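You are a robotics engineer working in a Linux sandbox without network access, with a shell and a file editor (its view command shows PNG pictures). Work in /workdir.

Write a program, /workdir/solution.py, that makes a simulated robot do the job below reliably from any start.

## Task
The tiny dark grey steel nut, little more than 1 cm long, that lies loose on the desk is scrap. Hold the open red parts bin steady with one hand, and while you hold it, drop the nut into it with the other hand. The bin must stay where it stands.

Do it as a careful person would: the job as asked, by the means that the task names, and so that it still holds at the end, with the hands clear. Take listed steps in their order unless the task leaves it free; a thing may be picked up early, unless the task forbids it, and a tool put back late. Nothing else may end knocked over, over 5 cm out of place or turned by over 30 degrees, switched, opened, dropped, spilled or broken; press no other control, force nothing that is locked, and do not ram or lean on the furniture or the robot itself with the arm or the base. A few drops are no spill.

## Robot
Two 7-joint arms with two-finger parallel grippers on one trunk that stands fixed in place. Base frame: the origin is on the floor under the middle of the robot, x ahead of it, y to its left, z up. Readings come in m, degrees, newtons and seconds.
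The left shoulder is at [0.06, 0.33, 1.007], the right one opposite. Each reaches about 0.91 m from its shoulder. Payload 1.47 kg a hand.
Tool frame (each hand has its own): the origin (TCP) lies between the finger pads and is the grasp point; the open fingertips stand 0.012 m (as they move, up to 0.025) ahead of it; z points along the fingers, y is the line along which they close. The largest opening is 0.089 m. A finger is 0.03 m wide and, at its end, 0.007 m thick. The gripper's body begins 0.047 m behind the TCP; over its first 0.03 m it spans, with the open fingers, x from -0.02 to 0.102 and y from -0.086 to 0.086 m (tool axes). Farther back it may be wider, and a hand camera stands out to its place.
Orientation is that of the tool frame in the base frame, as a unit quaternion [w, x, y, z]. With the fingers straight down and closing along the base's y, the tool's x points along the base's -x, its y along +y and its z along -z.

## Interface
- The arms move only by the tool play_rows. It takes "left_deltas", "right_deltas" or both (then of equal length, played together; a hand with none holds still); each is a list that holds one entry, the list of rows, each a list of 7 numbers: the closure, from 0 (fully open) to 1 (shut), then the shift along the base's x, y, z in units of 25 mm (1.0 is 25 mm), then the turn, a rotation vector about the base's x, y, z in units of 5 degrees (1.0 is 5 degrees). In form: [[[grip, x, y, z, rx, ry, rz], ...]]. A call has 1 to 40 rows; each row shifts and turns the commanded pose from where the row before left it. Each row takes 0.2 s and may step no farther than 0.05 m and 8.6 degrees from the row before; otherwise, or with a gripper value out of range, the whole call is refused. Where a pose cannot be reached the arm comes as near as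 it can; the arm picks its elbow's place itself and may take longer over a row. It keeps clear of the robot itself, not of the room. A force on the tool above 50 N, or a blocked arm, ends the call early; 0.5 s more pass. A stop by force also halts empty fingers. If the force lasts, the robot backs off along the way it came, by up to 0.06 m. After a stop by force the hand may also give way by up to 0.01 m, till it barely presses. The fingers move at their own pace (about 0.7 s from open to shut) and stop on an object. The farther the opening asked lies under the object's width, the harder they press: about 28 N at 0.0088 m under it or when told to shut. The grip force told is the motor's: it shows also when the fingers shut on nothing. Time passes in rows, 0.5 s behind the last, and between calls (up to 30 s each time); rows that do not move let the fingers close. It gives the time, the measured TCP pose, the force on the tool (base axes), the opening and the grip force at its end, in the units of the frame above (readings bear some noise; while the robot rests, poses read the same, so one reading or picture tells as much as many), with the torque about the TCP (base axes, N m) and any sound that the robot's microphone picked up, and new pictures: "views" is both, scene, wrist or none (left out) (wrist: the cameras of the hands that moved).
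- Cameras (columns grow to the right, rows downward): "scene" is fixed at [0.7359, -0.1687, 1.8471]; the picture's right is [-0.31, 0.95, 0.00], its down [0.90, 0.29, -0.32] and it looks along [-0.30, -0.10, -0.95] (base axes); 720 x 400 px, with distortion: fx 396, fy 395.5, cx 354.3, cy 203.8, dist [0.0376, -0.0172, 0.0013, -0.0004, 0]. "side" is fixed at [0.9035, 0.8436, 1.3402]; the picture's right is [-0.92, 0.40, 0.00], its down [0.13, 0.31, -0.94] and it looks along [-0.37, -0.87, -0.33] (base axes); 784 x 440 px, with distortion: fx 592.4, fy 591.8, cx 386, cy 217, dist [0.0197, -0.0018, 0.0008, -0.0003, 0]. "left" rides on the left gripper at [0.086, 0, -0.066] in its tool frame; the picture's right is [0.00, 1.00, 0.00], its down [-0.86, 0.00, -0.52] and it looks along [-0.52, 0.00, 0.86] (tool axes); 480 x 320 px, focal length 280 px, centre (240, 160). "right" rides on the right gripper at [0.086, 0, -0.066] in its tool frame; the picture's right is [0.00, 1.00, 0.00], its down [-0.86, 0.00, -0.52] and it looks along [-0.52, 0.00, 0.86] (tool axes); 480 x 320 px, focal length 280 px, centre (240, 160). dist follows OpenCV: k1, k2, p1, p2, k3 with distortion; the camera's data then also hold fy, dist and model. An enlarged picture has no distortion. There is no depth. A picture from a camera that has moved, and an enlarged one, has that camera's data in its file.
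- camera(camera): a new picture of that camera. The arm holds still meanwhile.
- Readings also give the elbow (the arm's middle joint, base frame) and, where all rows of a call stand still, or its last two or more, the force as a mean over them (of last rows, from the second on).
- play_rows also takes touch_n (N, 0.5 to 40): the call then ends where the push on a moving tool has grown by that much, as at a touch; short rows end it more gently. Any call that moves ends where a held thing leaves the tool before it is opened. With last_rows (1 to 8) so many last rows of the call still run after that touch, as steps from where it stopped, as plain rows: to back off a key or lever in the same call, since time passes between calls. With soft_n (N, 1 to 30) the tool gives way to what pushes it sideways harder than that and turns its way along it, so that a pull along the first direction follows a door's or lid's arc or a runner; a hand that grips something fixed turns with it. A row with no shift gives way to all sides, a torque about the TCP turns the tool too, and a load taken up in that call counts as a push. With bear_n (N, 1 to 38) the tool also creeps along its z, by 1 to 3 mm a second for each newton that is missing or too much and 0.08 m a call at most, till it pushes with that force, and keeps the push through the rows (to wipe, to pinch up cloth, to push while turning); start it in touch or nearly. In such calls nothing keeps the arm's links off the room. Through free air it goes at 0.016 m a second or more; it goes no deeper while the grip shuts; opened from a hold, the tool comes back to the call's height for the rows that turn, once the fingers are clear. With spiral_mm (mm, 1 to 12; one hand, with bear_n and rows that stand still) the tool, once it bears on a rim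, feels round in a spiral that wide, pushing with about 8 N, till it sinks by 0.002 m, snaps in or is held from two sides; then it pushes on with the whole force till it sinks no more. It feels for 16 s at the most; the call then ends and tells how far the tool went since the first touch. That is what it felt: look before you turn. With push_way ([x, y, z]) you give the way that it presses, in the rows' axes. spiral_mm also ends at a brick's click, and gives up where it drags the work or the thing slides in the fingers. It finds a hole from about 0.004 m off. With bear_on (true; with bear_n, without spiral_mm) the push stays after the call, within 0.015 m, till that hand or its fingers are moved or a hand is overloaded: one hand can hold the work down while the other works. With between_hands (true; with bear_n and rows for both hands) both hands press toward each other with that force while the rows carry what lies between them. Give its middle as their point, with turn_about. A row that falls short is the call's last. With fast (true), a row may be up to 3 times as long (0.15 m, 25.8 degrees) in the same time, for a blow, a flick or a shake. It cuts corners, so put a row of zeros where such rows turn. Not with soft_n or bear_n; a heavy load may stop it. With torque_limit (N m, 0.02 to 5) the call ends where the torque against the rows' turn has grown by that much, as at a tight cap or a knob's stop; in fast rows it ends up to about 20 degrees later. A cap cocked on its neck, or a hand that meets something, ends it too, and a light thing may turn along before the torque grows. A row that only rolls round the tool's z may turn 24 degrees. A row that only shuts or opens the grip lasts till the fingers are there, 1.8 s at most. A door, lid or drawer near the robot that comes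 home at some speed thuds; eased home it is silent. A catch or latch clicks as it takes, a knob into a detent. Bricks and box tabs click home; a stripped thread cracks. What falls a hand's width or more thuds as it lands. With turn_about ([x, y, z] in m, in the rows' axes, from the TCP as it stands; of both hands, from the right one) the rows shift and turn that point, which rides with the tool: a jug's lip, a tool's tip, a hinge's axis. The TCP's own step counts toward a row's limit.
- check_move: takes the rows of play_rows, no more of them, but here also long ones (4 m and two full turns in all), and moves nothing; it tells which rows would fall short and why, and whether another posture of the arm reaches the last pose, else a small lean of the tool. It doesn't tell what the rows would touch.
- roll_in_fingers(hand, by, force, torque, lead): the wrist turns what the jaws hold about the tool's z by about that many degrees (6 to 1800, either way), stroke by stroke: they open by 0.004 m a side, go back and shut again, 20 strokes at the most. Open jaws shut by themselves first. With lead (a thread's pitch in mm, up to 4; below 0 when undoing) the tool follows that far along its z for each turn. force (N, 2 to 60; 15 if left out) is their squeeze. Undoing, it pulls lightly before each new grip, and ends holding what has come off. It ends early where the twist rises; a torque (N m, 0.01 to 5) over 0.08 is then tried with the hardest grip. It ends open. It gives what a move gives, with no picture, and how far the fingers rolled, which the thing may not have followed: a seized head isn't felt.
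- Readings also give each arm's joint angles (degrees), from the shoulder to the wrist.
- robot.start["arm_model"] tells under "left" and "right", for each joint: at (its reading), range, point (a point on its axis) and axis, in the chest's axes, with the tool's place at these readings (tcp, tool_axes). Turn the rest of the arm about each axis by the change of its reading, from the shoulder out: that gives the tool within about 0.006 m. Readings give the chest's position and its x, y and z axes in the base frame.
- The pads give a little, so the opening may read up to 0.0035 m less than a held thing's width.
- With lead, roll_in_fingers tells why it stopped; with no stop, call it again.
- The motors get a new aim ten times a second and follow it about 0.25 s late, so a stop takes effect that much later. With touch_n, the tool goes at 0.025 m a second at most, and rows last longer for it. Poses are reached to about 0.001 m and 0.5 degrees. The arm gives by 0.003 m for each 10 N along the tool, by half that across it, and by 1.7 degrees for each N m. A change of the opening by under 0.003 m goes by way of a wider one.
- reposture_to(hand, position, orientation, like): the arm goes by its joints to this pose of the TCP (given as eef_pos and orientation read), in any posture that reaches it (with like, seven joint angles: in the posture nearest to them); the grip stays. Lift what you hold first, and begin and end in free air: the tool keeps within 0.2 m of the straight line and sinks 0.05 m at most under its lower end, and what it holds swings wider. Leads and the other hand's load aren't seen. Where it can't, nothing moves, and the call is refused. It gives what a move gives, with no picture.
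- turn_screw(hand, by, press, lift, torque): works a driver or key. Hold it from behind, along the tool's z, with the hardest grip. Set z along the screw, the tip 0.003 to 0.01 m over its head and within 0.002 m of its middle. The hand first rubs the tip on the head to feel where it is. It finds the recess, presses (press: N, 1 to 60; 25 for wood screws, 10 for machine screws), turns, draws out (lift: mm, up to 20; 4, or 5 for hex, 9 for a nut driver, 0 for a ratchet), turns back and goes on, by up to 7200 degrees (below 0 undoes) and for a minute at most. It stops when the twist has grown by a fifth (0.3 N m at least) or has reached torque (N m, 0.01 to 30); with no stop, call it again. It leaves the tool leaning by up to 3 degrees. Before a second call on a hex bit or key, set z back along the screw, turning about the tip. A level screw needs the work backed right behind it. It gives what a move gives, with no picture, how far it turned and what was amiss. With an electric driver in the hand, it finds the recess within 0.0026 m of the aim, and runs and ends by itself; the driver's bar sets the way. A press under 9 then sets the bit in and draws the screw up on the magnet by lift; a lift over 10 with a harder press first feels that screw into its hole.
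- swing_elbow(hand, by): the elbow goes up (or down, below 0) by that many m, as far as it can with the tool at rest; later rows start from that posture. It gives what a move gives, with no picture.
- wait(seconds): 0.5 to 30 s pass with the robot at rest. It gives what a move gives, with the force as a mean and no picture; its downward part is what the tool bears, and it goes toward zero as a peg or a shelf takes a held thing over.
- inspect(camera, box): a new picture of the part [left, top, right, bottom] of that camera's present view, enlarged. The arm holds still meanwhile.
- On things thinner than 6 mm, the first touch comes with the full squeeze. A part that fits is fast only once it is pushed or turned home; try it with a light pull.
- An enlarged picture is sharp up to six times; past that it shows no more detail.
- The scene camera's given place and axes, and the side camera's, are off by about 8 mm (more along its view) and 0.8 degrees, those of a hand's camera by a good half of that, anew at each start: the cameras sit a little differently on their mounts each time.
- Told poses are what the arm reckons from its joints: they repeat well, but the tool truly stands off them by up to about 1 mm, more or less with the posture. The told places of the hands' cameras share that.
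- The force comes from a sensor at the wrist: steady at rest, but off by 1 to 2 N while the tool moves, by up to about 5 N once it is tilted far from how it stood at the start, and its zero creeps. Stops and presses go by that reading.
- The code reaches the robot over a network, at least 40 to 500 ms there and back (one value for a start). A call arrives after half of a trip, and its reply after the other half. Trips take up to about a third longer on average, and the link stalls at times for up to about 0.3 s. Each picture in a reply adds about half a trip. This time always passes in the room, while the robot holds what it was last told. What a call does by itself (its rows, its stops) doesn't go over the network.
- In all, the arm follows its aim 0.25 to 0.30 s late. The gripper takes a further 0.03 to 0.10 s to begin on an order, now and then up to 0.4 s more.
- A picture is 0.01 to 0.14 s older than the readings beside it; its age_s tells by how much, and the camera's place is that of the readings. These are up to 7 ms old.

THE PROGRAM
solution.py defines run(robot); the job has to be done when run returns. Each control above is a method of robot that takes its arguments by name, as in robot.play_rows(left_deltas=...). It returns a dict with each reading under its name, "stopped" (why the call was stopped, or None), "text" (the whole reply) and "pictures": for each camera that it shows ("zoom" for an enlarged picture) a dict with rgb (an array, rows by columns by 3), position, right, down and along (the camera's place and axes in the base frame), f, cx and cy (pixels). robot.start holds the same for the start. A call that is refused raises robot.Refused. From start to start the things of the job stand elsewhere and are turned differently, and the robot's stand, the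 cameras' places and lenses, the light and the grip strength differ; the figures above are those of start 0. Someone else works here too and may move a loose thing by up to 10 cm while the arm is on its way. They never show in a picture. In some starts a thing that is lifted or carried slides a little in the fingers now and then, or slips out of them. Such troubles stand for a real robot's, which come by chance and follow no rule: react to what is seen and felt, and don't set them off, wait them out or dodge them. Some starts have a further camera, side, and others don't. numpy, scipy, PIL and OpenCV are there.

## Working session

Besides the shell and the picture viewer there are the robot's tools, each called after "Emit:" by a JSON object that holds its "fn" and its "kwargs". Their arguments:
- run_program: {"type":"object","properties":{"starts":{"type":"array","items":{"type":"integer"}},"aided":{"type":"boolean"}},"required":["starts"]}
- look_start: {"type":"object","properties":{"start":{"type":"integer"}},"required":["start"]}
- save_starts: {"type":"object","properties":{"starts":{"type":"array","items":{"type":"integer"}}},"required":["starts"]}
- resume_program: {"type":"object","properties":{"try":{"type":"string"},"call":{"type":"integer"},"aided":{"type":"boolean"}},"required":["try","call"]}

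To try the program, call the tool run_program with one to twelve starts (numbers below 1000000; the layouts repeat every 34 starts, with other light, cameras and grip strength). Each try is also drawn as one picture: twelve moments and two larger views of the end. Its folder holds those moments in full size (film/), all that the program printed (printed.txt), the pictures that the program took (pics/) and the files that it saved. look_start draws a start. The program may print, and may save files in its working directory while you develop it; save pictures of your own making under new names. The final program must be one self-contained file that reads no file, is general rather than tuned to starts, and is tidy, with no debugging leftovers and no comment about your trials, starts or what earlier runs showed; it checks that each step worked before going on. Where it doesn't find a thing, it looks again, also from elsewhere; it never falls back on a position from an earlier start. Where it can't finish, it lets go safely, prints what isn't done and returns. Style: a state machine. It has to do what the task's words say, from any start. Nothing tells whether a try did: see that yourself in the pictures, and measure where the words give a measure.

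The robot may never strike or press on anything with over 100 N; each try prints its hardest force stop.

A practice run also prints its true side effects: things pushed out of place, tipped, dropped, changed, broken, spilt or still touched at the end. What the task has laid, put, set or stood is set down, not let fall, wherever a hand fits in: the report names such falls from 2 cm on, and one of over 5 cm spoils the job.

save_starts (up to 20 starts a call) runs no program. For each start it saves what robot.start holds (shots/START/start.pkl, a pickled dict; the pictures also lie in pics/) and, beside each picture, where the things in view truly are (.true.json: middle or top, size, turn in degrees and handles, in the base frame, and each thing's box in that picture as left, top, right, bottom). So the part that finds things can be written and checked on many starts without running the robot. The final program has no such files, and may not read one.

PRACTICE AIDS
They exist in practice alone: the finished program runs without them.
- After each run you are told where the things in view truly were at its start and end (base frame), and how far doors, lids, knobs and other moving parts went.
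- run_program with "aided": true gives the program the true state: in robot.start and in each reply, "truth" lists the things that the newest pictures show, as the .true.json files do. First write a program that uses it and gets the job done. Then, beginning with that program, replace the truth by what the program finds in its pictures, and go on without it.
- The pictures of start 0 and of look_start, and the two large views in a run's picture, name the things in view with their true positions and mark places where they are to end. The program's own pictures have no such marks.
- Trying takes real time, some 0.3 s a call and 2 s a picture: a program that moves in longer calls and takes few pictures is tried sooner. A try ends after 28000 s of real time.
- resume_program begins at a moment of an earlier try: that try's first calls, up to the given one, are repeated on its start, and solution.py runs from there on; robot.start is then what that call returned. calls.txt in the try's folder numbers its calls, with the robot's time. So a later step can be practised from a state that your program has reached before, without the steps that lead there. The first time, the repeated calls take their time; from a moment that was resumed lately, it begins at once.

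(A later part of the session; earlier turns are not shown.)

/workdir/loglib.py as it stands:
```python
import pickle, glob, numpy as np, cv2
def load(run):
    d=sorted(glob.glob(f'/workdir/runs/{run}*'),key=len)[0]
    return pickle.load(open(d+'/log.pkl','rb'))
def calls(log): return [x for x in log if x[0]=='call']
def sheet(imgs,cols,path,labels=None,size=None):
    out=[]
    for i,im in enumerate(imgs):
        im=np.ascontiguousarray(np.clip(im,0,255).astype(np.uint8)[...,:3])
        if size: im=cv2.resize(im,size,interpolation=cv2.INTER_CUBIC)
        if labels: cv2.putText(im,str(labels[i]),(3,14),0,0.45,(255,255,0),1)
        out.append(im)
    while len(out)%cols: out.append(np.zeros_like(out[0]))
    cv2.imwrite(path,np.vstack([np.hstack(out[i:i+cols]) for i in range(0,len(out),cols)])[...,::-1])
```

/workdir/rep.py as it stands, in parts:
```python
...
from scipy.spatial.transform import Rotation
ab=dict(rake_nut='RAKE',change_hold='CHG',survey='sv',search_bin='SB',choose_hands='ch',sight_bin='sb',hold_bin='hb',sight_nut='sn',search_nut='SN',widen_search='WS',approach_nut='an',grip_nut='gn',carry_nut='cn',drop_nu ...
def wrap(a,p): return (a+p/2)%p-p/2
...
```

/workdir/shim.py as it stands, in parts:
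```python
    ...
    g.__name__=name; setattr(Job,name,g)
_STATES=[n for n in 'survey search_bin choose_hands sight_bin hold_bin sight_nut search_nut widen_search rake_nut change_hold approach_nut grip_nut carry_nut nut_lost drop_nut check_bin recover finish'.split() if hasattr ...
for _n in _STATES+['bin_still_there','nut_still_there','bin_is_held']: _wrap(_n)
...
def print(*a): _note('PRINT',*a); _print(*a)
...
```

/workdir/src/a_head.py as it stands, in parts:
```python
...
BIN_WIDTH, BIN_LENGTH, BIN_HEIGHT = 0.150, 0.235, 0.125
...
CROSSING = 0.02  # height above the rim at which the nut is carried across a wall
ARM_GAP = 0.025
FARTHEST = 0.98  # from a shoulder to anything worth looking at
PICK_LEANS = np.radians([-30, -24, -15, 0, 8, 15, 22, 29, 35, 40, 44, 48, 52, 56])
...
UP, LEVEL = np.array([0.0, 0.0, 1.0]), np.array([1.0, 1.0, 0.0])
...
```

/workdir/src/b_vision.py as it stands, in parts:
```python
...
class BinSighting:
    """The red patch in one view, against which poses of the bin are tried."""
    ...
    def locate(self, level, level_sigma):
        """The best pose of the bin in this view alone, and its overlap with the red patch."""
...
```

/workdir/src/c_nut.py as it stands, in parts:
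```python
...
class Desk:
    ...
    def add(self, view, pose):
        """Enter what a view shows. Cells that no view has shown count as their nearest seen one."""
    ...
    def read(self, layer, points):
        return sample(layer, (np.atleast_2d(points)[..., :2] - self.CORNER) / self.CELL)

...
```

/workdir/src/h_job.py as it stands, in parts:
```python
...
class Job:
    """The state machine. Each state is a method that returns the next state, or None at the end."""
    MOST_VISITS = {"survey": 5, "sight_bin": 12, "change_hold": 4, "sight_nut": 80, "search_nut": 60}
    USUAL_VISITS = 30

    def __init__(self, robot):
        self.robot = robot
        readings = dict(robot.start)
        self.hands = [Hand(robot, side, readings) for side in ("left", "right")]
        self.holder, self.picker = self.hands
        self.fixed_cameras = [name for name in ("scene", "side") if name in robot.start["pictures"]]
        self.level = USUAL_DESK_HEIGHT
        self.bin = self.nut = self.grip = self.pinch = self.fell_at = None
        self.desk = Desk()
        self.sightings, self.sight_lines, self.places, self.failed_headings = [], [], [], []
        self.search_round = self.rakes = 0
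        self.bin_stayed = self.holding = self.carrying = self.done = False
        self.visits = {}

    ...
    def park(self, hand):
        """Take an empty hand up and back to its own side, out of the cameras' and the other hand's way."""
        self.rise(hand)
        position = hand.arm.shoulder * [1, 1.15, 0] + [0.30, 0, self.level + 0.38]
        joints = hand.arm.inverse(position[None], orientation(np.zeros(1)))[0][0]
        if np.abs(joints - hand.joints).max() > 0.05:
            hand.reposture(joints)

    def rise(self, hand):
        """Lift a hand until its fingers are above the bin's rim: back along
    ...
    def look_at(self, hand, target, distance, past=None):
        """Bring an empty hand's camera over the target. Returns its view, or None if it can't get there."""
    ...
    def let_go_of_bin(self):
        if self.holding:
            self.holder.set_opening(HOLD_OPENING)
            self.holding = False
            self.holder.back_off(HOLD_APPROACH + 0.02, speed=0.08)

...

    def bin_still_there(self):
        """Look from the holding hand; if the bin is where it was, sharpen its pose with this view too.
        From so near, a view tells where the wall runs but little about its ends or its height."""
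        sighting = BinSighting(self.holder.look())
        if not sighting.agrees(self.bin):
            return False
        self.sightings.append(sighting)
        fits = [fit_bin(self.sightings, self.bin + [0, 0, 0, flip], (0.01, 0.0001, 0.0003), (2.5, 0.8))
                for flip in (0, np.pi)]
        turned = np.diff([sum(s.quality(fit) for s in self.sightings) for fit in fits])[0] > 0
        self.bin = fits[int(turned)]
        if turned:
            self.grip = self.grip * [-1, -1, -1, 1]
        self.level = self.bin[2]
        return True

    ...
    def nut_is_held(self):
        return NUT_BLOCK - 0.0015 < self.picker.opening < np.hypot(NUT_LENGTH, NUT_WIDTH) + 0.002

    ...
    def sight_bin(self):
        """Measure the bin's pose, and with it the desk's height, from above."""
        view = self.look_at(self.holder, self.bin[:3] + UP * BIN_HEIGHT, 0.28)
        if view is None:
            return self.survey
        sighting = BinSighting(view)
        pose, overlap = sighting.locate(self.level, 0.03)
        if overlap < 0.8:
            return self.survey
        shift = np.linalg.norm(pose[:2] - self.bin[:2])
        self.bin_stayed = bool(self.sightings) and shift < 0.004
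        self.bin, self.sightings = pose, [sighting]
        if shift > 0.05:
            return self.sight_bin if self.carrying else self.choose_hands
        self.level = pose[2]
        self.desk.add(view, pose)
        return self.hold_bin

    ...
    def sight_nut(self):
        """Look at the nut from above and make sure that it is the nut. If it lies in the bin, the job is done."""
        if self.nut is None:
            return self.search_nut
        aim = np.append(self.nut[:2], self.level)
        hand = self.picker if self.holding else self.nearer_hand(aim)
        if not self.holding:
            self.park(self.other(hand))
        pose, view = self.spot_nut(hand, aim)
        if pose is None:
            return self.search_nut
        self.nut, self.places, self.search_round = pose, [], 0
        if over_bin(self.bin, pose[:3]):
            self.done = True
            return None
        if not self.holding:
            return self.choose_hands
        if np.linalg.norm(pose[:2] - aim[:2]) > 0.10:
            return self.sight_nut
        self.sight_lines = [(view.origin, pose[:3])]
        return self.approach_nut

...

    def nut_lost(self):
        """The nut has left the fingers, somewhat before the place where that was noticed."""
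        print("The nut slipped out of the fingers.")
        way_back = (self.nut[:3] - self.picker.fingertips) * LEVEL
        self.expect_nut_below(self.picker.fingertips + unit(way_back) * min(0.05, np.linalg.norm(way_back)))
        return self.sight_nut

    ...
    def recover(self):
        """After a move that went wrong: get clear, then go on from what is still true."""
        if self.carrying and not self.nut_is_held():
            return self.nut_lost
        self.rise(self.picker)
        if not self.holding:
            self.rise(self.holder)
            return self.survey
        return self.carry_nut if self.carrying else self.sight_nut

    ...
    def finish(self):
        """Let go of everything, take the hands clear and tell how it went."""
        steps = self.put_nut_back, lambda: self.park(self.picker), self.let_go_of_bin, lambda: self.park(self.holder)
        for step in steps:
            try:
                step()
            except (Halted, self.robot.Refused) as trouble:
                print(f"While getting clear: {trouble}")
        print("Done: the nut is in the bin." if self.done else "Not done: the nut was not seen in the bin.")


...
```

Emit:
{"fn": "run_program", "kwargs": {"starts": [1003,2011,3023,4037,5041,6053,7069,8081,9091,10103,11117,12119], "aided": true}}

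```text
start 1003: the program ran to its end; ended at 166 s after 79 calls; force stops 0; side effects: none; picture: runs/014_start1003/film.png
truly, at the start (base frame, m): slot nut middle [0.86, -0.499, 0.753], turned -66.0 degrees; reject bin middle [0.633, 0.112, 0.812], turned 167.0 degrees; conveyor clamp knob middle [0.374, -0.581, 0.794], turned to 0.0 degrees (shut 0.0, open 180.0); panel clamp knob middle [0.426, -0.581, 0.794], turned to -0.0 degrees (shut 0.0, open 180.0); red stop button middle [0.299, -0.554, 0.746], slid to -0.0 (shut 0.0, open 0.002); green start button middle [0.332, -0.554, 0.746], slid to -0.0 (shut 0.0, open 0.002)
truly, at the end (base frame, m): slot nut middle [0.636, 0.084, 0.758], turned 77.0 degrees; reject bin middle [0.632, 0.112, 0.812], turned 167.0 degrees; conveyor clamp knob middle [0.374, -0.581, 0.794], turned to 0.0 degrees (shut 0.0, open 180.0); panel clamp knob middle [0.426, -0.581, 0.794], turned to -0.0 degrees (shut 0.0, open 180.0); green start button middle [0.332, -0.554, 0.746], slid to -0.0 (shut 0.0, open 0.002); red stop button middle [0.299, -0.554, 0.746], slid to -0.0 (shut 0.0, open 0.002); emergency stop switch middle [0.461, -0.49, 0.725], slid to 0.0 (shut 0.0, open 0.006); mode key switch middle [0.299, -0.527, 0.727], turned to 0.0 degrees (shut 0.0, open 90.0); grey reset button middle [0.332, -0.544, 0.72], slid to -0.0 (shut 0.0, open 0.002)
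truly, parts that move: conveyor clamp knob turns from 0 (shut) to 180 (open) degrees: 0 at the start, 0 to 0 on the way, 0 at the end; panel clamp knob turns from 0 (shut) to 180 (open) degrees: -0 at the start, -0 to -0 on the way, -0 at the end; red stop button slides from 0 (shut) to 2 (open) mm: -0 at the start, -0 to -0 on the way, -0 at the end; green start button slides from 0 (shut) to 2 (open) mm: -0 at the start, -0 to -0 on the way, -0 at the end; emergency stop switch slides from 0 (shut) to 6 (open) mm: 0 at the start, 0 to 0 on the way, 0 at the end; mode key switch turns from 0 (shut) to 90 (open) degrees: 0 at the start, 0 to 0 on the way, 0 at the end; grey reset button slides from 0 (shut) to 2 (open) mm: -0 at the start, -0 to -0 on the way, -0 at the end; laptop's lid turns from 0 (shut) to 130 (open) degrees: -0 at the start, -0 to -0 on the way, -0 at the end
carry_nut: stopped in row 7 (right hand): the held thing left the tool; the commanded pose is now the measured one
The nut slipped out of the fingers.
Done: the nut is in the bin.

start 2011: the program ran to its end; ended at 118 s after 64 calls; force stops 0; side effects: none; picture: runs/014_start2011/film.png
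truly, at the start (base frame, m): slot nut middle [0.721, -0.305, 0.753], turned -105.0 degrees; reject bin middle [0.578, -0.013, 0.812], turned -21.0 degrees
truly, at the end (base frame, m): slot nut middle [0.569, -0.035, 0.757], turned -15.0 degrees; reject bin middle [0.578, -0.013, 0.812], turned -22.0 degrees; panel clamp knob middle [0.376, -0.531, 0.794], turned to -0.0 degrees (shut 0.0, open 180.0); conveyor clamp knob middle [0.324, -0.531, 0.794], turned to 0.0 degrees (shut 0.0, open 180.0); green start button middle [0.282, -0.504, 0.746], slid to -0.0 (shut 0.0, open 0.002); emergency stop switch middle [0.411, -0.44, 0.725], slid to 0.0 (shut 0.0, open 0.006); red stop button middle [0.249, -0.504, 0.746], slid to -0.0 (shut 0.0, open 0.002); mode key switch middle [0.249, -0.477, 0.727], turned to 0.0 degrees (shut 0.0, open 90.0); grey reset button middle [0.282, -0.494, 0.72], slid to -0.0 (shut 0.0, open 0.002)
truly, parts that move: panel clamp knob turns from 0 (shut) to 180 (open) degrees: -0 at the start, -0 to -0 on the way, -0 at the end; conveyor clamp knob turns from 0 (shut) to 180 (open) degrees: 0 at the start, 0 to 0 on the way, 0 at the end; green start button slides from 0 (shut) to 2 (open) mm: -0 at the start, -0 to -0 on the way, -0 at the end; emergency stop switch slides from 0 (shut) to 6 (open) mm: 0 at the start, 0 to 0 on the way, 0 at the end; red stop button slides from 0 (shut) to 2 (open) mm: -0 at the start, -0 to -0 on the way, -0 at the end; mode key switch turns from 0 (shut) to 90 (open) degrees: 0 at the start, 0 to 0 on the way, 0 at the end; grey reset button slides from 0 (shut) to 2 (open) mm: -0 at the start, -0 to -0 on the way, -0 at the end; handling clamp knob turns from 0 (shut) to 180 (open) degrees: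 0 at the start, 0 to 0 on the way, 0 at the end
Done: the nut is in the bin.

start 3023: the program ran to its end; ended at 102 s after 50 calls; force stops 0; side effects: none; picture: runs/014_start3023/film.png
truly, at the start (base frame, m): slot nut middle [0.608, -0.12, 0.753], turned 6.0 degrees; reject bin middle [0.65, 0.164, 0.812], turned -12.0 degrees
truly, at the end (base frame, m): slot nut middle [0.655, 0.113, 0.757], turned -6.0 degrees; reject bin middle [0.65, 0.164, 0.812], turned -12.0 degrees; panel clamp knob middle [0.376, -0.531, 0.794], turned to -0.0 degrees (shut 0.0, open 180.0); conveyor clamp knob middle [0.324, -0.531, 0.794], turned to 0.0 degrees (shut 0.0, open 180.0); green start button middle [0.282, -0.504, 0.746], slid to -0.0 (shut 0.0, open 0.002); emergency stop switch middle [0.411, -0.44, 0.725], slid to 0.0 (shut 0.0, open 0.006); red stop button middle [0.249, -0.504, 0.746], slid to -0.0 (shut 0.0, open 0.002); mode key switch middle [0.249, -0.477, 0.727], turned to 0.0 degrees (shut 0.0, open 90.0); grey reset button middle [0.282, -0.494, 0.72], slid to -0.0 (shut 0.0, open 0.002)
truly, parts that move: panel clamp knob turns from 0 (shut) to 180 (open) degrees: -0 at the start, -0 to -0 on the way, -0 at the end; conveyor clamp knob turns from 0 (shut) to 180 (open) degrees: 0 at the start, 0 to 0 on the way, 0 at the end; green start button slides from 0 (shut) to 2 (open) mm: -0 at the start, -0 to -0 on the way, -0 at the end; emergency stop switch slides from 0 (shut) to 6 (open) mm: 0 at the start, 0 to 0 on the way, 0 at the end; red stop button slides from 0 (shut) to 2 (open) mm: -0 at the start, -0 to -0 on the way, -0 at the end; mode key switch turns from 0 (shut) to 90 (open) degrees: 0 at the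 start, 0 to 0 on the way, 0 at the end; grey reset button slides from 0 (shut) to 2 (open) mm: -0 at the start, -0 to -0 on the way, -0 at the end; laptop's lid turns from 0 (shut) to 130 (open) degrees: -0 at the start, -0 to -0 on the way, -0 at the end
Done: the nut is in the bin.

start 4037: the program ran to its end; ended at 125 s after 64 calls; force stops 0; side effects: none; picture: runs/014_start4037/film.png
truly, at the start (base frame, m): slot nut middle [0.644, -0.264, 0.753], turned -171.0 degrees; reject bin middle [0.579, -0.061, 0.812], turned 177.0 degrees
truly, at the end (base frame, m): slot nut middle [0.576, -0.088, 0.757], turned 178.0 degrees; reject bin middle [0.579, -0.061, 0.812], turned 177.0 degrees; panel clamp knob middle [0.376, -0.531, 0.794], turned to -0.0 degrees (shut 0.0, open 180.0); conveyor clamp knob middle [0.324, -0.531, 0.794], turned to 0.0 degrees (shut 0.0, open 180.0); green start button middle [0.282, -0.504, 0.746], slid to -0.0 (shut 0.0, open 0.002); emergency stop switch middle [0.411, -0.44, 0.725], slid to 0.0 (shut 0.0, open 0.006); red stop button middle [0.249, -0.504, 0.746], slid to -0.0 (shut 0.0, open 0.002); mode key switch middle [0.249, -0.476, 0.727], turned to 0.0 degrees (shut 0.0, open 90.0); grey reset button middle [0.282, -0.493, 0.72], slid to -0.0 (shut 0.0, open 0.002)
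truly, parts that move: panel clamp knob turns from 0 (shut) to 180 (open) degrees: -0 at the start, -0 to -0 on the way, -0 at the end; conveyor clamp knob turns from 0 (shut) to 180 (open) degrees: 0 at the start, 0 to 0 on the way, 0 at the end; green start button slides from 0 (shut) to 2 (open) mm: -0 at the start, -0 to -0 on the way, -0 at the end; emergency stop switch slides from 0 (shut) to 6 (open) mm: 0 at the start, 0 to 0 on the way, 0 at the end; mode key switch turns from 0 (shut) to 90 (open) degrees: 0 at the start, 0 to 0 on the way, 0 at the end; grey reset button slides from 0 (shut) to 2 (open) mm: -0 at the start, -0 to -0 on the way, -0 at the end; red stop button slides from 0 (shut) to 2 (open) mm: -0 at the start, -0 to -0 on the way, -0 at the end; laptop's lid turns from 0 (shut) to 130 (open) degrees: -0 at the start, -0 to -0 on the way, -0 at the end
Done: the nut is in the bin.

start 5041: the program ran to its end; ended at 96 s after 50 calls; force stops 0; side effects: none; picture: runs/014_start5041/film.png
truly, at the start (base frame, m): slot nut middle [0.521, -0.377, 0.753], turned 6.0 degrees; reject bin middle [0.592, 0.016, 0.812], turned 17.0 degrees
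truly, at the end (base frame, m): slot nut middle [0.61, -0.031, 0.757], turned 17.0 degrees; reject bin middle [0.591, 0.016, 0.812], turned 17.0 degrees; panel clamp knob middle [0.376, -0.581, 0.794], turned to -0.0 degrees (shut 0.0, open 180.0); conveyor clamp knob middle [0.324, -0.581, 0.794], turned to 0.0 degrees (shut 0.0, open 180.0); emergency stop switch middle [0.411, -0.49, 0.725], slid to 0.0 (shut 0.0, open 0.006); green start button middle [0.282, -0.554, 0.746], slid to -0.0 (shut 0.0, open 0.002); red stop button middle [0.249, -0.554, 0.746], slid to -0.0 (shut 0.0, open 0.002); mode key switch middle [0.249, -0.527, 0.727], turned to 0.0 degrees (shut 0.0, open 90.0); grey reset button middle [0.282, -0.544, 0.72], slid to -0.0 (shut 0.0, open 0.002)
truly, parts that move: panel clamp knob turns from 0 (shut) to 180 (open) degrees: -0 at the start, -0 to -0 on the way, -0 at the end; conveyor clamp knob turns from 0 (shut) to 180 (open) degrees: 0 at the start, 0 to 0 on the way, 0 at the end; emergency stop switch slides from 0 (shut) to 6 (open) mm: 0 at the start, 0 to 0 on the way, 0 at the end; green start button slides from 0 (shut) to 2 (open) mm: -0 at the start, -0 to -0 on the way, -0 at the end; red stop button slides from 0 (shut) to 2 (open) mm: -0 at the start, -0 to -0 on the way, -0 at the end; mode key switch turns from 0 (shut) to 90 (open) degrees: 0 at the start, 0 to 0 on the way, 0 at the end; handling clamp knob turns from 0 (shut) to 180 (open) degrees: 0 at the start, 0 to 0 on the way, 0 at the end; grey reset button slides from 0 (shut) to 2 (open) mm: -0 at the start, -0 to -0 on the way, -0 at the end
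Done: the nut is in the bin.

start 6053: the program ran to its end; ended at 110 s after 51 calls; force stops 0; side effects: none; picture: runs/014_start6053/film.png
truly, at the start (base frame, m): slot nut middle [0.657, -0.4, 0.753], turned 168.0 degrees; reject bin middle [0.649, 0.034, 0.812], turned -164.0 degrees; conveyor clamp knob middle [0.374, -0.581, 0.794], turned to 0.0 degrees (shut 0.0, open 180.0); panel clamp knob middle [0.426, -0.581, 0.794], turned to -0.0 degrees (shut 0.0, open 180.0); red stop button middle [0.299, -0.554, 0.746], slid to -0.0 (shut 0.0, open 0.002); green start button middle [0.332, -0.554, 0.746], slid to -0.0 (shut 0.0, open 0.002); console clamp knob middle [0.074, -0.581, 0.793], turned to -0.0 degrees (shut 0.0, open 180.0); mode key switch middle [0.299, -0.527, 0.727], turned to 0.0 degrees (shut 0.0, open 90.0); grey reset button middle [0.332, -0.544, 0.72], slid to -0.0 (shut 0.0, open 0.002); sorting clamp knob middle [0.023, -0.581, 0.794], turned to 0.0 degrees (shut 0.0, open 180.0); emergency stop switch middle [0.461, -0.49, 0.725], slid to 0.0 (shut 0.0, open 0.006)
truly, at the end (base frame, m): slot nut middle [0.659, 0.012, 0.757], turned 13.0 degrees; reject bin middle [0.649, 0.034, 0.812], turned -164.0 degrees; conveyor clamp knob middle [0.374, -0.581, 0.794], turned to 0.0 degrees (shut 0.0, open 180.0); panel clamp knob middle [0.426, -0.581, 0.794], turned to -0.0 degrees (shut 0.0, open 180.0); green start button middle [0.332, -0.554, 0.746], slid to -0.0 (shut 0.0, open 0.002); red stop button middle [0.299, -0.554, 0.746], slid to -0.0 (shut 0.0, open 0.002); emergency stop switch middle [0.461, -0.49, 0.725], slid to 0.0 (shut 0.0, open 0.006); mode key switch middle [0.299, -0.527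, 0.727], turned to 0.0 degrees (shut 0.0, open 90.0); grey reset button middle [0.332, -0.544, 0.72], slid to -0.0 (shut 0.0, open 0.002)
truly, parts that move: conveyor clamp knob turns from 0 (shut) to 180 (open) degrees: 0 at the start, 0 to 0 on the way, 0 at the end; panel clamp knob turns from 0 (shut) to 180 (open) degrees: -0 at the start, -0 to -0 on the way, -0 at the end; red stop button slides from 0 (shut) to 2 (open) mm: -0 at the start, -0 to -0 on the way, -0 at the end; green start button slides from 0 (shut) to 2 (open) mm: -0 at the start, -0 to -0 on the way, -0 at the end; console clamp knob turns from 0 (shut) to 180 (open) degrees: -0 at the start, -0 to -0 on the way, -0 at the end; mode key switch turns from 0 (shut) to 90 (open) degrees: 0 at the start, 0 to 0 on the way, 0 at the end; grey reset button slides from 0 (shut) to 2 (open) mm: -0 at the start, -0 to -0 on the way, -0 at the end; sorting clamp knob turns from 0 (shut) to 180 (open) degrees: 0 at the start, 0 to 0 on the way, 0 at the end
Done: the nut is in the bin.

start 7069: the program ran to its end; ended at 107 s after 50 calls; force stops 0; side effects: none; picture: runs/014_start7069/film.png
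truly, at the start (base frame, m): slot nut middle [0.608, -0.12, 0.753], turned 7.0 degrees; reject bin middle [0.65, 0.164, 0.812], turned -12.0 degrees
truly, at the end (base frame, m): slot nut middle [0.671, 0.11, 0.757], turned -18.0 degrees; reject bin middle [0.651, 0.163, 0.812], turned -11.0 degrees; panel clamp knob middle [0.376, -0.531, 0.794], turned to -0.0 degrees (shut 0.0, open 180.0); conveyor clamp knob middle [0.324, -0.531, 0.794], turned to 0.0 degrees (shut 0.0, open 180.0); green start button middle [0.282, -0.504, 0.746], slid to -0.0 (shut 0.0, open 0.002); emergency stop switch middle [0.411, -0.44, 0.725], slid to 0.0 (shut 0.0, open 0.006); red stop button middle [0.249, -0.504, 0.746], slid to -0.0 (shut 0.0, open 0.002); mode key switch middle [0.249, -0.476, 0.727], turned to 0.0 degrees (shut 0.0, open 90.0); grey reset button middle [0.282, -0.493, 0.72], slid to -0.0 (shut 0.0, open 0.002)
truly, parts that move: panel clamp knob turns from 0 (shut) to 180 (open) degrees: -0 at the start, -0 to -0 on the way, -0 at the end; conveyor clamp knob turns from 0 (shut) to 180 (open) degrees: 0 at the start, 0 to 0 on the way, 0 at the end; green start button slides from 0 (shut) to 2 (open) mm: -0 at the start, -0 to -0 on the way, -0 at the end; emergency stop switch slides from 0 (shut) to 6 (open) mm: 0 at the start, 0 to 0 on the way, 0 at the end; red stop button slides from 0 (shut) to 2 (open) mm: -0 at the start, -0 to -0 on the way, -0 at the end; grey reset button slides from 0 (shut) to 2 (open) mm: -0 at the start, -0 to -0 on the way, -0 at the end; laptop's lid turns from 0 (shut) to 130 (open) degrees: -0 at the start, -0 to -0 on the way, -0 at the end; handling clamp knob turns from 0 (shut) to 180 (open) degrees: 0 at the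 start, 0 to 0 on the way, 0 at the end
Done: the nut is in the bin.

start 8081: the program ran to its end; ended at 105 s after 51 calls; force stops 0; side effects: none; picture: runs/014_start8081/film.png
truly, at the start (base frame, m): slot nut middle [0.6, -0.306, 0.753], turned 133.0 degrees; reject bin middle [0.602, -0.047, 0.812], turned 175.0 degrees; panel clamp knob middle [0.376, -0.581, 0.794], turned to -0.0 degrees (shut 0.0, open 180.0); conveyor clamp knob middle [0.324, -0.581, 0.794], turned to 0.0 degrees (shut 0.0, open 180.0); emergency stop switch middle [0.411, -0.49, 0.725], slid to 0.0 (shut 0.0, open 0.006); green start button middle [0.282, -0.554, 0.746], slid to -0.0 (shut 0.0, open 0.002); mode key switch middle [0.249, -0.527, 0.727], turned to 0.0 degrees (shut 0.0, open 90.0); red stop button middle [0.249, -0.554, 0.746], slid to -0.0 (shut 0.0, open 0.002)
truly, at the end (base frame, m): slot nut middle [0.6, -0.074, 0.757], turned -7.0 degrees; reject bin middle [0.602, -0.047, 0.812], turned 175.0 degrees; panel clamp knob middle [0.376, -0.581, 0.794], turned to -0.0 degrees (shut 0.0, open 180.0); conveyor clamp knob middle [0.324, -0.581, 0.794], turned to 0.0 degrees (shut 0.0, open 180.0); emergency stop switch middle [0.411, -0.49, 0.725], slid to 0.0 (shut 0.0, open 0.006); green start button middle [0.282, -0.554, 0.746], slid to -0.0 (shut 0.0, open 0.002); red stop button middle [0.249, -0.554, 0.746], slid to -0.0 (shut 0.0, open 0.002); mode key switch middle [0.249, -0.527, 0.727], turned to 0.0 degrees (shut 0.0, open 90.0); grey reset button middle [0.282, -0.544, 0.72], slid to -0.0 (shut 0.0, open 0.002)
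truly, parts that move: panel clamp knob turns from 0 (shut) to 180 (open) degrees: -0 at the start, -0 to -0 on the way, -0 at the end; conveyor clamp knob turns from 0 (shut) to 180 (open) degrees: 0 at the start, 0 to 0 on the way, 0 at the end; emergency stop switch slides from 0 (shut) to 6 (open) mm: 0 at the start, 0 to 0 on the way, 0 at the end; green start button slides from 0 (shut) to 2 (open) mm: -0 at the start, -0 to -0 on the way, -0 at the end; mode key switch turns from 0 (shut) to 90 (open) degrees: 0 at the start, 0 to 0 on the way, 0 at the end; red stop button slides from 0 (shut) to 2 (open) mm: -0 at the start, -0 to -0 on the way, -0 at the end; grey reset button slides from 0 (shut) to 2 (open) mm: -0 at the start, -0 to -0 on the way, -0 at the end; laptop's lid turns from 0 (shut) to 130 (open) degrees: -0 at the start, -0 to -0 on the way, -0 at the end
Done: the nut is in the bin.

start 9091: the program ran to its end; ended at 102 s after 50 calls; force stops 0; side effects: none; picture: runs/014_start9091/film.png
truly, at the start (base frame, m): slot nut middle [0.562, -0.385, 0.753], turned 163.0 degrees; reject bin middle [0.596, -0.16, 0.812], turned -90.0 degrees; panel clamp knob middle [0.376, -0.631, 0.794], turned to -0.0 degrees (shut 0.0, open 180.0); conveyor clamp knob middle [0.324, -0.631, 0.794], turned to 0.0 degrees (shut 0.0, open 180.0); emergency stop switch middle [0.411, -0.54, 0.725], slid to 0.0 (shut 0.0, open 0.006); handling clamp knob middle [0.674, -0.631, 0.794], turned to 0.0 degrees (shut 0.0, open 180.0); green start button middle [0.282, -0.604, 0.746], slid to -0.0 (shut 0.0, open 0.002); feed clamp knob middle [0.726, -0.631, 0.794], turned to -0.0 degrees (shut 0.0, open 180.0); red stop button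 middle [0.249, -0.604, 0.746], slid to -0.0 (shut 0.0, open 0.002); grey reset button middle [0.282, -0.594, 0.72], slid to -0.0 (shut 0.0, open 0.002); mode key switch middle [0.249, -0.577, 0.727], turned to 0.0 degrees (shut 0.0, open 90.0)
truly, at the end (base frame, m): slot nut middle [0.597, -0.159, 0.757], turned 94.0 degrees; reject bin middle [0.596, -0.161, 0.812], turned -90.0 degrees; panel clamp knob middle [0.376, -0.631, 0.794], turned to -0.0 degrees (shut 0.0, open 180.0); conveyor clamp knob middle [0.324, -0.631, 0.794], turned to 0.0 degrees (shut 0.0, open 180.0); emergency stop switch middle [0.411, -0.54, 0.725], slid to 0.0 (shut 0.0, open 0.006)
truly, parts that move: panel clamp knob turns from 0 (shut) to 180 (open) degrees: -0 at the start, -0 to -0 on the way, -0 at the end; conveyor clamp knob turns from 0 (shut) to 180 (open) degrees: 0 at the start, 0 to 0 on the way, 0 at the end; emergency stop switch slides from 0 (shut) to 6 (open) mm: 0 at the start, 0 to 0 on the way, 0 at the end; handling clamp knob turns from 0 (shut) to 180 (open) degrees: 0 at the start, 0 to 0 on the way, 0 at the end; green start button slides from 0 (shut) to 2 (open) mm: -0 at the start, -0 to -0 on the way, -0 at the end; feed clamp knob turns from 0 (shut) to 180 (open) degrees: -0 at the start, -0 to -0 on the way, -0 at the end; red stop button slides from 0 (shut) to 2 (open) mm: -0 at the start, -0 to -0 on the way, -0 at the end; grey reset button slides from 0 (shut) to 2 (open) mm: -0 at the start, -0 to -0 on the way, -0 at the end
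Done: the nut is in the bin.

start 10103: the program ran to its end; ended at 115 s after 50 calls; force stops 0; side effects: none; picture: runs/014_start10103/film.png
truly, at the start (base frame, m): slot nut middle [0.721, -0.305, 0.753], turned -105.0 degrees; reject bin middle [0.578, -0.013, 0.812], turned -21.0 degrees
truly, at the end (base frame, m): slot nut middle [0.556, -0.061, 0.757], turned -20.0 degrees; reject bin middle [0.578, -0.012, 0.812], turned -21.0 degrees; panel clamp knob middle [0.376, -0.531, 0.794], turned to -0.0 degrees (shut 0.0, open 180.0); conveyor clamp knob middle [0.324, -0.531, 0.794], turned to 0.0 degrees (shut 0.0, open 180.0); green start button middle [0.282, -0.504, 0.746], slid to -0.0 (shut 0.0, open 0.002); emergency stop switch middle [0.411, -0.44, 0.725], slid to 0.0 (shut 0.0, open 0.006); red stop button middle [0.249, -0.504, 0.746], slid to -0.0 (shut 0.0, open 0.002); mode key switch middle [0.249, -0.476, 0.727], turned to 0.0 degrees (shut 0.0, open 90.0); grey reset button middle [0.282, -0.493, 0.72], slid to -0.0 (shut 0.0, open 0.002)
truly, parts that move: panel clamp knob turns from 0 (shut) to 180 (open) degrees: -0 at the start, -0 to -0 on the way, -0 at the end; conveyor clamp knob turns from 0 (shut) to 180 (open) degrees: 0 at the start, 0 to 0 on the way, 0 at the end; green start button slides from 0 (shut) to 2 (open) mm: -0 at the start, -0 to -0 on the way, -0 at the end; emergency stop switch slides from 0 (shut) to 6 (open) mm: 0 at the start, 0 to 0 on the way, 0 at the end; grey reset button slides from 0 (shut) to 2 (open) mm: -0 at the start, -0 to -0 on the way, -0 at the end; red stop button slides from 0 (shut) to 2 (open) mm: -0 at the start, -0 to -0 on the way, -0 at the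 end; mode key switch turns from 0 (shut) to 90 (open) degrees: 0 at the start, 0 to 0 on the way, 0 at the end; handling clamp knob turns from 0 (shut) to 180 (open) degrees: 0 at the start, 0 to 0 on the way, 0 at the end
Done: the nut is in the bin.

start 11117: the program ran to its end; ended at 131 s after 64 calls; force stops 0; side effects: none; picture: runs/014_start11117/film.png
truly, at the start (base frame, m): slot nut middle [0.597, -0.449, 0.753], turned 18.0 degrees; reject bin middle [0.583, -0.061, 0.812], turned -4.0 degrees
truly, at the end (base frame, m): slot nut middle [0.579, -0.11, 0.757], turned 175.0 degrees; reject bin middle [0.582, -0.061, 0.812], turned -5.0 degrees; panel clamp knob middle [0.376, -0.631, 0.794], turned to -0.0 degrees (shut 0.0, open 180.0); conveyor clamp knob middle [0.324, -0.631, 0.794], turned to 0.0 degrees (shut 0.0, open 180.0); emergency stop switch middle [0.411, -0.54, 0.725], slid to 0.0 (shut 0.0, open 0.006); green start button middle [0.282, -0.604, 0.746], slid to -0.0 (shut 0.0, open 0.002)
truly, parts that move: panel clamp knob turns from 0 (shut) to 180 (open) degrees: -0 at the start, -0 to -0 on the way, -0 at the end; conveyor clamp knob turns from 0 (shut) to 180 (open) degrees: 0 at the start, 0 to 0 on the way, 0 at the end; emergency stop switch slides from 0 (shut) to 6 (open) mm: 0 at the start, 0 to 0 on the way, 0 at the end; handling clamp knob turns from 0 (shut) to 180 (open) degrees: 0 at the start, 0 to 0 on the way, 0 at the end; feed clamp knob turns from 0 (shut) to 180 (open) degrees: -0 at the start, -0 to -0 on the way, -0 at the end; green start button slides from 0 (shut) to 2 (open) mm: -0 at the start, -0 to -0 on the way, -0 at the end; grey reset button slides from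 0 (shut) to 2 (open) mm: -0 at the start, -0 to -0 on the way, -0 at the end; red stop button slides from 0 (shut) to 2 (open) mm: -0 at the start, -0 to -0 on the way, -0 at the end
Done: the nut is in the bin.

start 12119: the program ran to its end; ended at 114 s after 63 calls; force stops 0; side effects: none; picture: runs/014_start12119/film.png
truly, at the start (base frame, m): slot nut middle [0.801, -0.321, 0.753], turned 3.0 degrees; reject bin middle [0.606, 0.096, 0.812], turned -80.0 degrees; conveyor clamp knob middle [0.324, -0.531, 0.794], turned to 0.0 degrees (shut 0.0, open 180.0); panel clamp knob middle [0.376, -0.531, 0.794], turned to -0.0 degrees (shut 0.0, open 180.0); green start button middle [0.282, -0.504, 0.746], slid to -0.0 (shut 0.0, open 0.002); red stop button middle [0.249, -0.504, 0.746], slid to -0.0 (shut 0.0, open 0.002); black workpiece middle [0.542, -0.87, 0.849], turned 180.0 degrees; grey reset button middle [0.282, -0.494, 0.72], slid to -0.0 (shut 0.0, open 0.002); mode key switch middle [0.249, -0.477, 0.727], turned to 0.0 degrees (shut 0.0, open 90.0)
truly, at the end (base frame, m): slot nut middle [0.555, 0.098, 0.757], turned -81.0 degrees; reject bin middle [0.606, 0.096, 0.812], turned -80.0 degrees; panel clamp knob middle [0.376, -0.531, 0.794], turned to -0.0 degrees (shut 0.0, open 180.0); conveyor clamp knob middle [0.324, -0.531, 0.794], turned to 0.0 degrees (shut 0.0, open 180.0); green start button middle [0.282, -0.504, 0.746], slid to -0.0 (shut 0.0, open 0.002); emergency stop switch middle [0.411, -0.44, 0.725], slid to 0.0 (shut 0.0, open 0.006); red stop button middle [0.249, -0.504, 0.746], slid to -0.0 (shut 0.0, open 0.002); mode key switch middle [0.249, -0.477, 0.727], turned to 0.0 degrees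 (shut 0.0, open 90.0); grey reset button middle [0.282, -0.494, 0.72], slid to -0.0 (shut 0.0, open 0.002)
truly, parts that move: conveyor clamp knob turns from 0 (shut) to 180 (open) degrees: 0 at the start, 0 to 0 on the way, 0 at the end; panel clamp knob turns from 0 (shut) to 180 (open) degrees: -0 at the start, -0 to -0 on the way, -0 at the end; green start button slides from 0 (shut) to 2 (open) mm: -0 at the start, -0 to -0 on the way, -0 at the end; red stop button slides from 0 (shut) to 2 (open) mm: -0 at the start, -0 to -0 on the way, -0 at the end; grey reset button slides from 0 (shut) to 2 (open) mm: -0 at the start, -0 to -0 on the way, -0 at the end; mode key switch turns from 0 (shut) to 90 (open) degrees: 0 at the start, 0 to 0 on the way, 0 at the end; emergency stop switch slides from 0 (shut) to 6 (open) mm: 0 at the start, 0 to 0 on the way, 0 at the end; laptop's lid turns from 0 (shut) to 130 (open) degrees: -0 at the start, -0 to -0 on the way, -0 at the end
Done: the nut is in the bin.
```

```bash
cd /workdir && python3 rep.py 14 | cut -c1-900; python3 t_slips.py 014
```

```text
014_start1003 t=166 sv ch sb hb[l 1mm z+1 1d] sn(0.97/1/1) an(0.92/1/0)(0.50/1/1) gn[l52 o8.0] cn REC LOST sn(0.58/2/0T180)(0.10/199/31T180)(0.05/36/85T180)(0.06/61/23T180)(0.89/3/0T180) an(0.43/1/1T180)(0.45/0/2T180) gn[l40 o12.2] cn dn sn(0.82/1/0T90) F
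014_start10103 t=115 sv ch sb hb[l 2mm z-0 -0d] sn(0.94/2/1) an(0.84/1/1)(0.59/2/1) gn[l0 o7.9] cn dn sn(0.81/2/0) F
014_start11117 t=131 sv ch sb hb[l 1mm z-2 -1d] sn(0.98/1/1) an(0.78/1/2)(0.05/76/8) sn(0.65/1/1) an(0.87/2/1)(0.90/1/0) gn[l0 o8.0] cn dn sn(0.82/1/0) F
014_start12119 t=114 sv ch sb hb[l 0mm z-1 -0d] sb hb[l 1mm z-1 -0d] sn(1.00/0/0) an(0.98/0/0)(0.99/0/1) gn[l15 o8.0] cn dn sn(0.75/1/1) F
014_start2011 t=118 sv ch sb hb[l 0mm z-2 -1d] sn(0.97/2/2) an(0.83/3/1)(0.05/80/84) sn(0.95/1/1) an(0.86/2/4)(0.79/1/3) gn[l0 o8.1] cn dn sn(0.87/1/0) F
014_start3023 t=102 sv ch sb hb[l 0mm z-2 0d] sn(0.99/2/3) an(0.91/1/1)(0.73/1/1) gn[l0 o8.0] cn dn sn(0.88/2/1) F
014_start4037 t=124 sv ch sb hb[l 2mm z-2 -1d] sn(0.87/0/0) an(0.83/0/0)(0.05/63/13) sn(0.85/0/1) an(0.40/1/2)(0.73/1/2) gn[l0 o8.1] cn dn sn(0.89/1/0) F
014_start5041 t=96 sv ch sb hb[l 1mm z-1 -1d] sn(1.00/1/0) an(0.34/1/1)(0.80/0/1) gn[l0 o8.0] cn dn sn(1.00/1/1) F
014_start6053 t=110 sv ch sb hb[l 1mm z-1 0d] sn(0.84/2/2) an(0.92/1/4)(0.73/1/4) gn[l0 o7.9] cn dn sn(0.84/2/1) F
014_start7069 t=107 sv ch sb hb[l 2mm z-3 -0d] sn(1.00/1/1) an(0.98/1/1)(0.76/0/3) gn[l0 o8.2] cn dn sn(0.81/1/0) F
014_start8081 t=104 sv ch sb hb[l 3mm z-1 -0d] sn(0.84/1/2) an(0.66/1/3)(0.63/1/3) gn[l0 o8.1] cn dn sn(0.81/1/1) F
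014_start9091 t=102 sv ch sb hb[l 1mm z+0 0d] sn(0.88/2/3) an(0.85/2/0)(0.52/2/0) gn[l0 o8.0] cn dn sn(0.88/2/3) F
014_start1003 REAL dt=11.6 tips [ 0.611 -0.077  0.889] landed [ 0.584 -0.039  0.753] apart 0.046 from bin 0.040
```

```bash
cd /workdir && python3 - <<'E'
def sub(p,a,b):
    s=open(p).read(); assert s.count(a)==1,(p,a,s.count(a)); open(p,'w').write(s.replace(a,b))
H='src/h_job.py'
sub(H,'''    def bin_still_there(self):
''','''    def measure_bin(self):
        """Look at the bin from above with the holding hand. Returns its pose, or None, and the sighting."""
        view = self.look_at(self.holder, self.bin[:3] + UP * BIN_HEIGHT, 0.28)
        if view is None:
            return None, None
        sighting = BinSighting(view)
        pose, overlap = sighting.locate(self.level, 0.03)
        return pose if overlap > 0.8 else None, sighting

    def bin_still_there(self):
''')
sub(H,'''        view = self.look_at(self.holder, self.bin[:3] + UP * BIN_HEIGHT, 0.28)
        if view is None:
            return self.survey
        sighting = BinSighting(view)
        pose, overlap = sighting.locate(self.level, 0.03)
        if overlap < 0.8:
            return self.survey
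''','''        pose, sighting = self.measure_bin()
        if pose is None:
            return self.survey
''')
sub(H,"        self.desk.add(view, pose)\n        return self.hold_bin","        self.desk.add(sighting.view, pose)\n        return self.hold_bin")
sub(H,'''        """Look at the nut from above and make sure that it is the nut. If it lies in the bin, the job is done."""''',
'''        """Look at the nut from above and make sure that it is the nut. If it lies in the bin, that is let go."""''')
sub(H,'''            self.done = True
            return None
''','''            self.nut_in_bin = True
            return self.release_bin
''')
sub(H,"self.bin_stayed = self.holding = self.carrying = self.done = False","self.bin_stayed = self.holding = self.carrying = self.nut_in_bin = self.done = False")
sub(H,'''    def nut_lost(self):
''','''    def release_bin(self):
        """Take both hands away and see that the bin stands where it stood."""
        self.park(self.picker)
        self.let_go_of_bin()
        pose, _ = self.measure_bin()
        self.done = pose is not None and np.linalg.norm(pose[:2] - self.bin[:2]) < BIN_LEEWAY
        return None

    def nut_lost(self):
''')
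sub(H,'''        if self.carrying and not self.nut_is_held():
            return self.nut_lost
        self.rise(self.picker)
''','''        if self.nut_in_bin:
            return self.release_bin
        if self.carrying and not self.nut_is_held():
            return self.nut_lost
        self.rise(self.picker)
''')
sub(H,'''        print("Done: the nut is in the bin." if self.done else "Not done: the nut was not seen in the bin.")''',
'''        if self.done:
            print("Done: the nut is in the bin, and the bin stands where it stood.")
        elif self.nut_in_bin:
            print("The nut is in the bin, but the bin was not seen to stand where it stood.")
        else:
            print("Not done: the nut was not seen in the bin.")''')
sub(H,'''{"survey": 5, "sight_bin": 12, "change_hold": 4, "sight_nut": 80, "search_nut": 60}''','''{"survey": 5, "sight_bin": 12, "change_hold": 4, "sight_nut": 80, "search_nut": 60, "release_bin": 2}''')
sub('src/a_head.py',"ARM_GAP = 0.025\n","BIN_LEEWAY = 0.015  # a bin that is seen within this of its place has stayed there\nARM_GAP = 0.025\n")
sub('shim.py',"drop_nut check_bin","drop_nut release_bin")
sub('rep.py',"drop_nut='dn',","drop_nut='dn',release_bin='rb',")
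E
awk 'length>120 {print FILENAME":"FNR": "length": "$0}' src/*.py; ./build.sh dbg
```

```text
1725 solution.py
```

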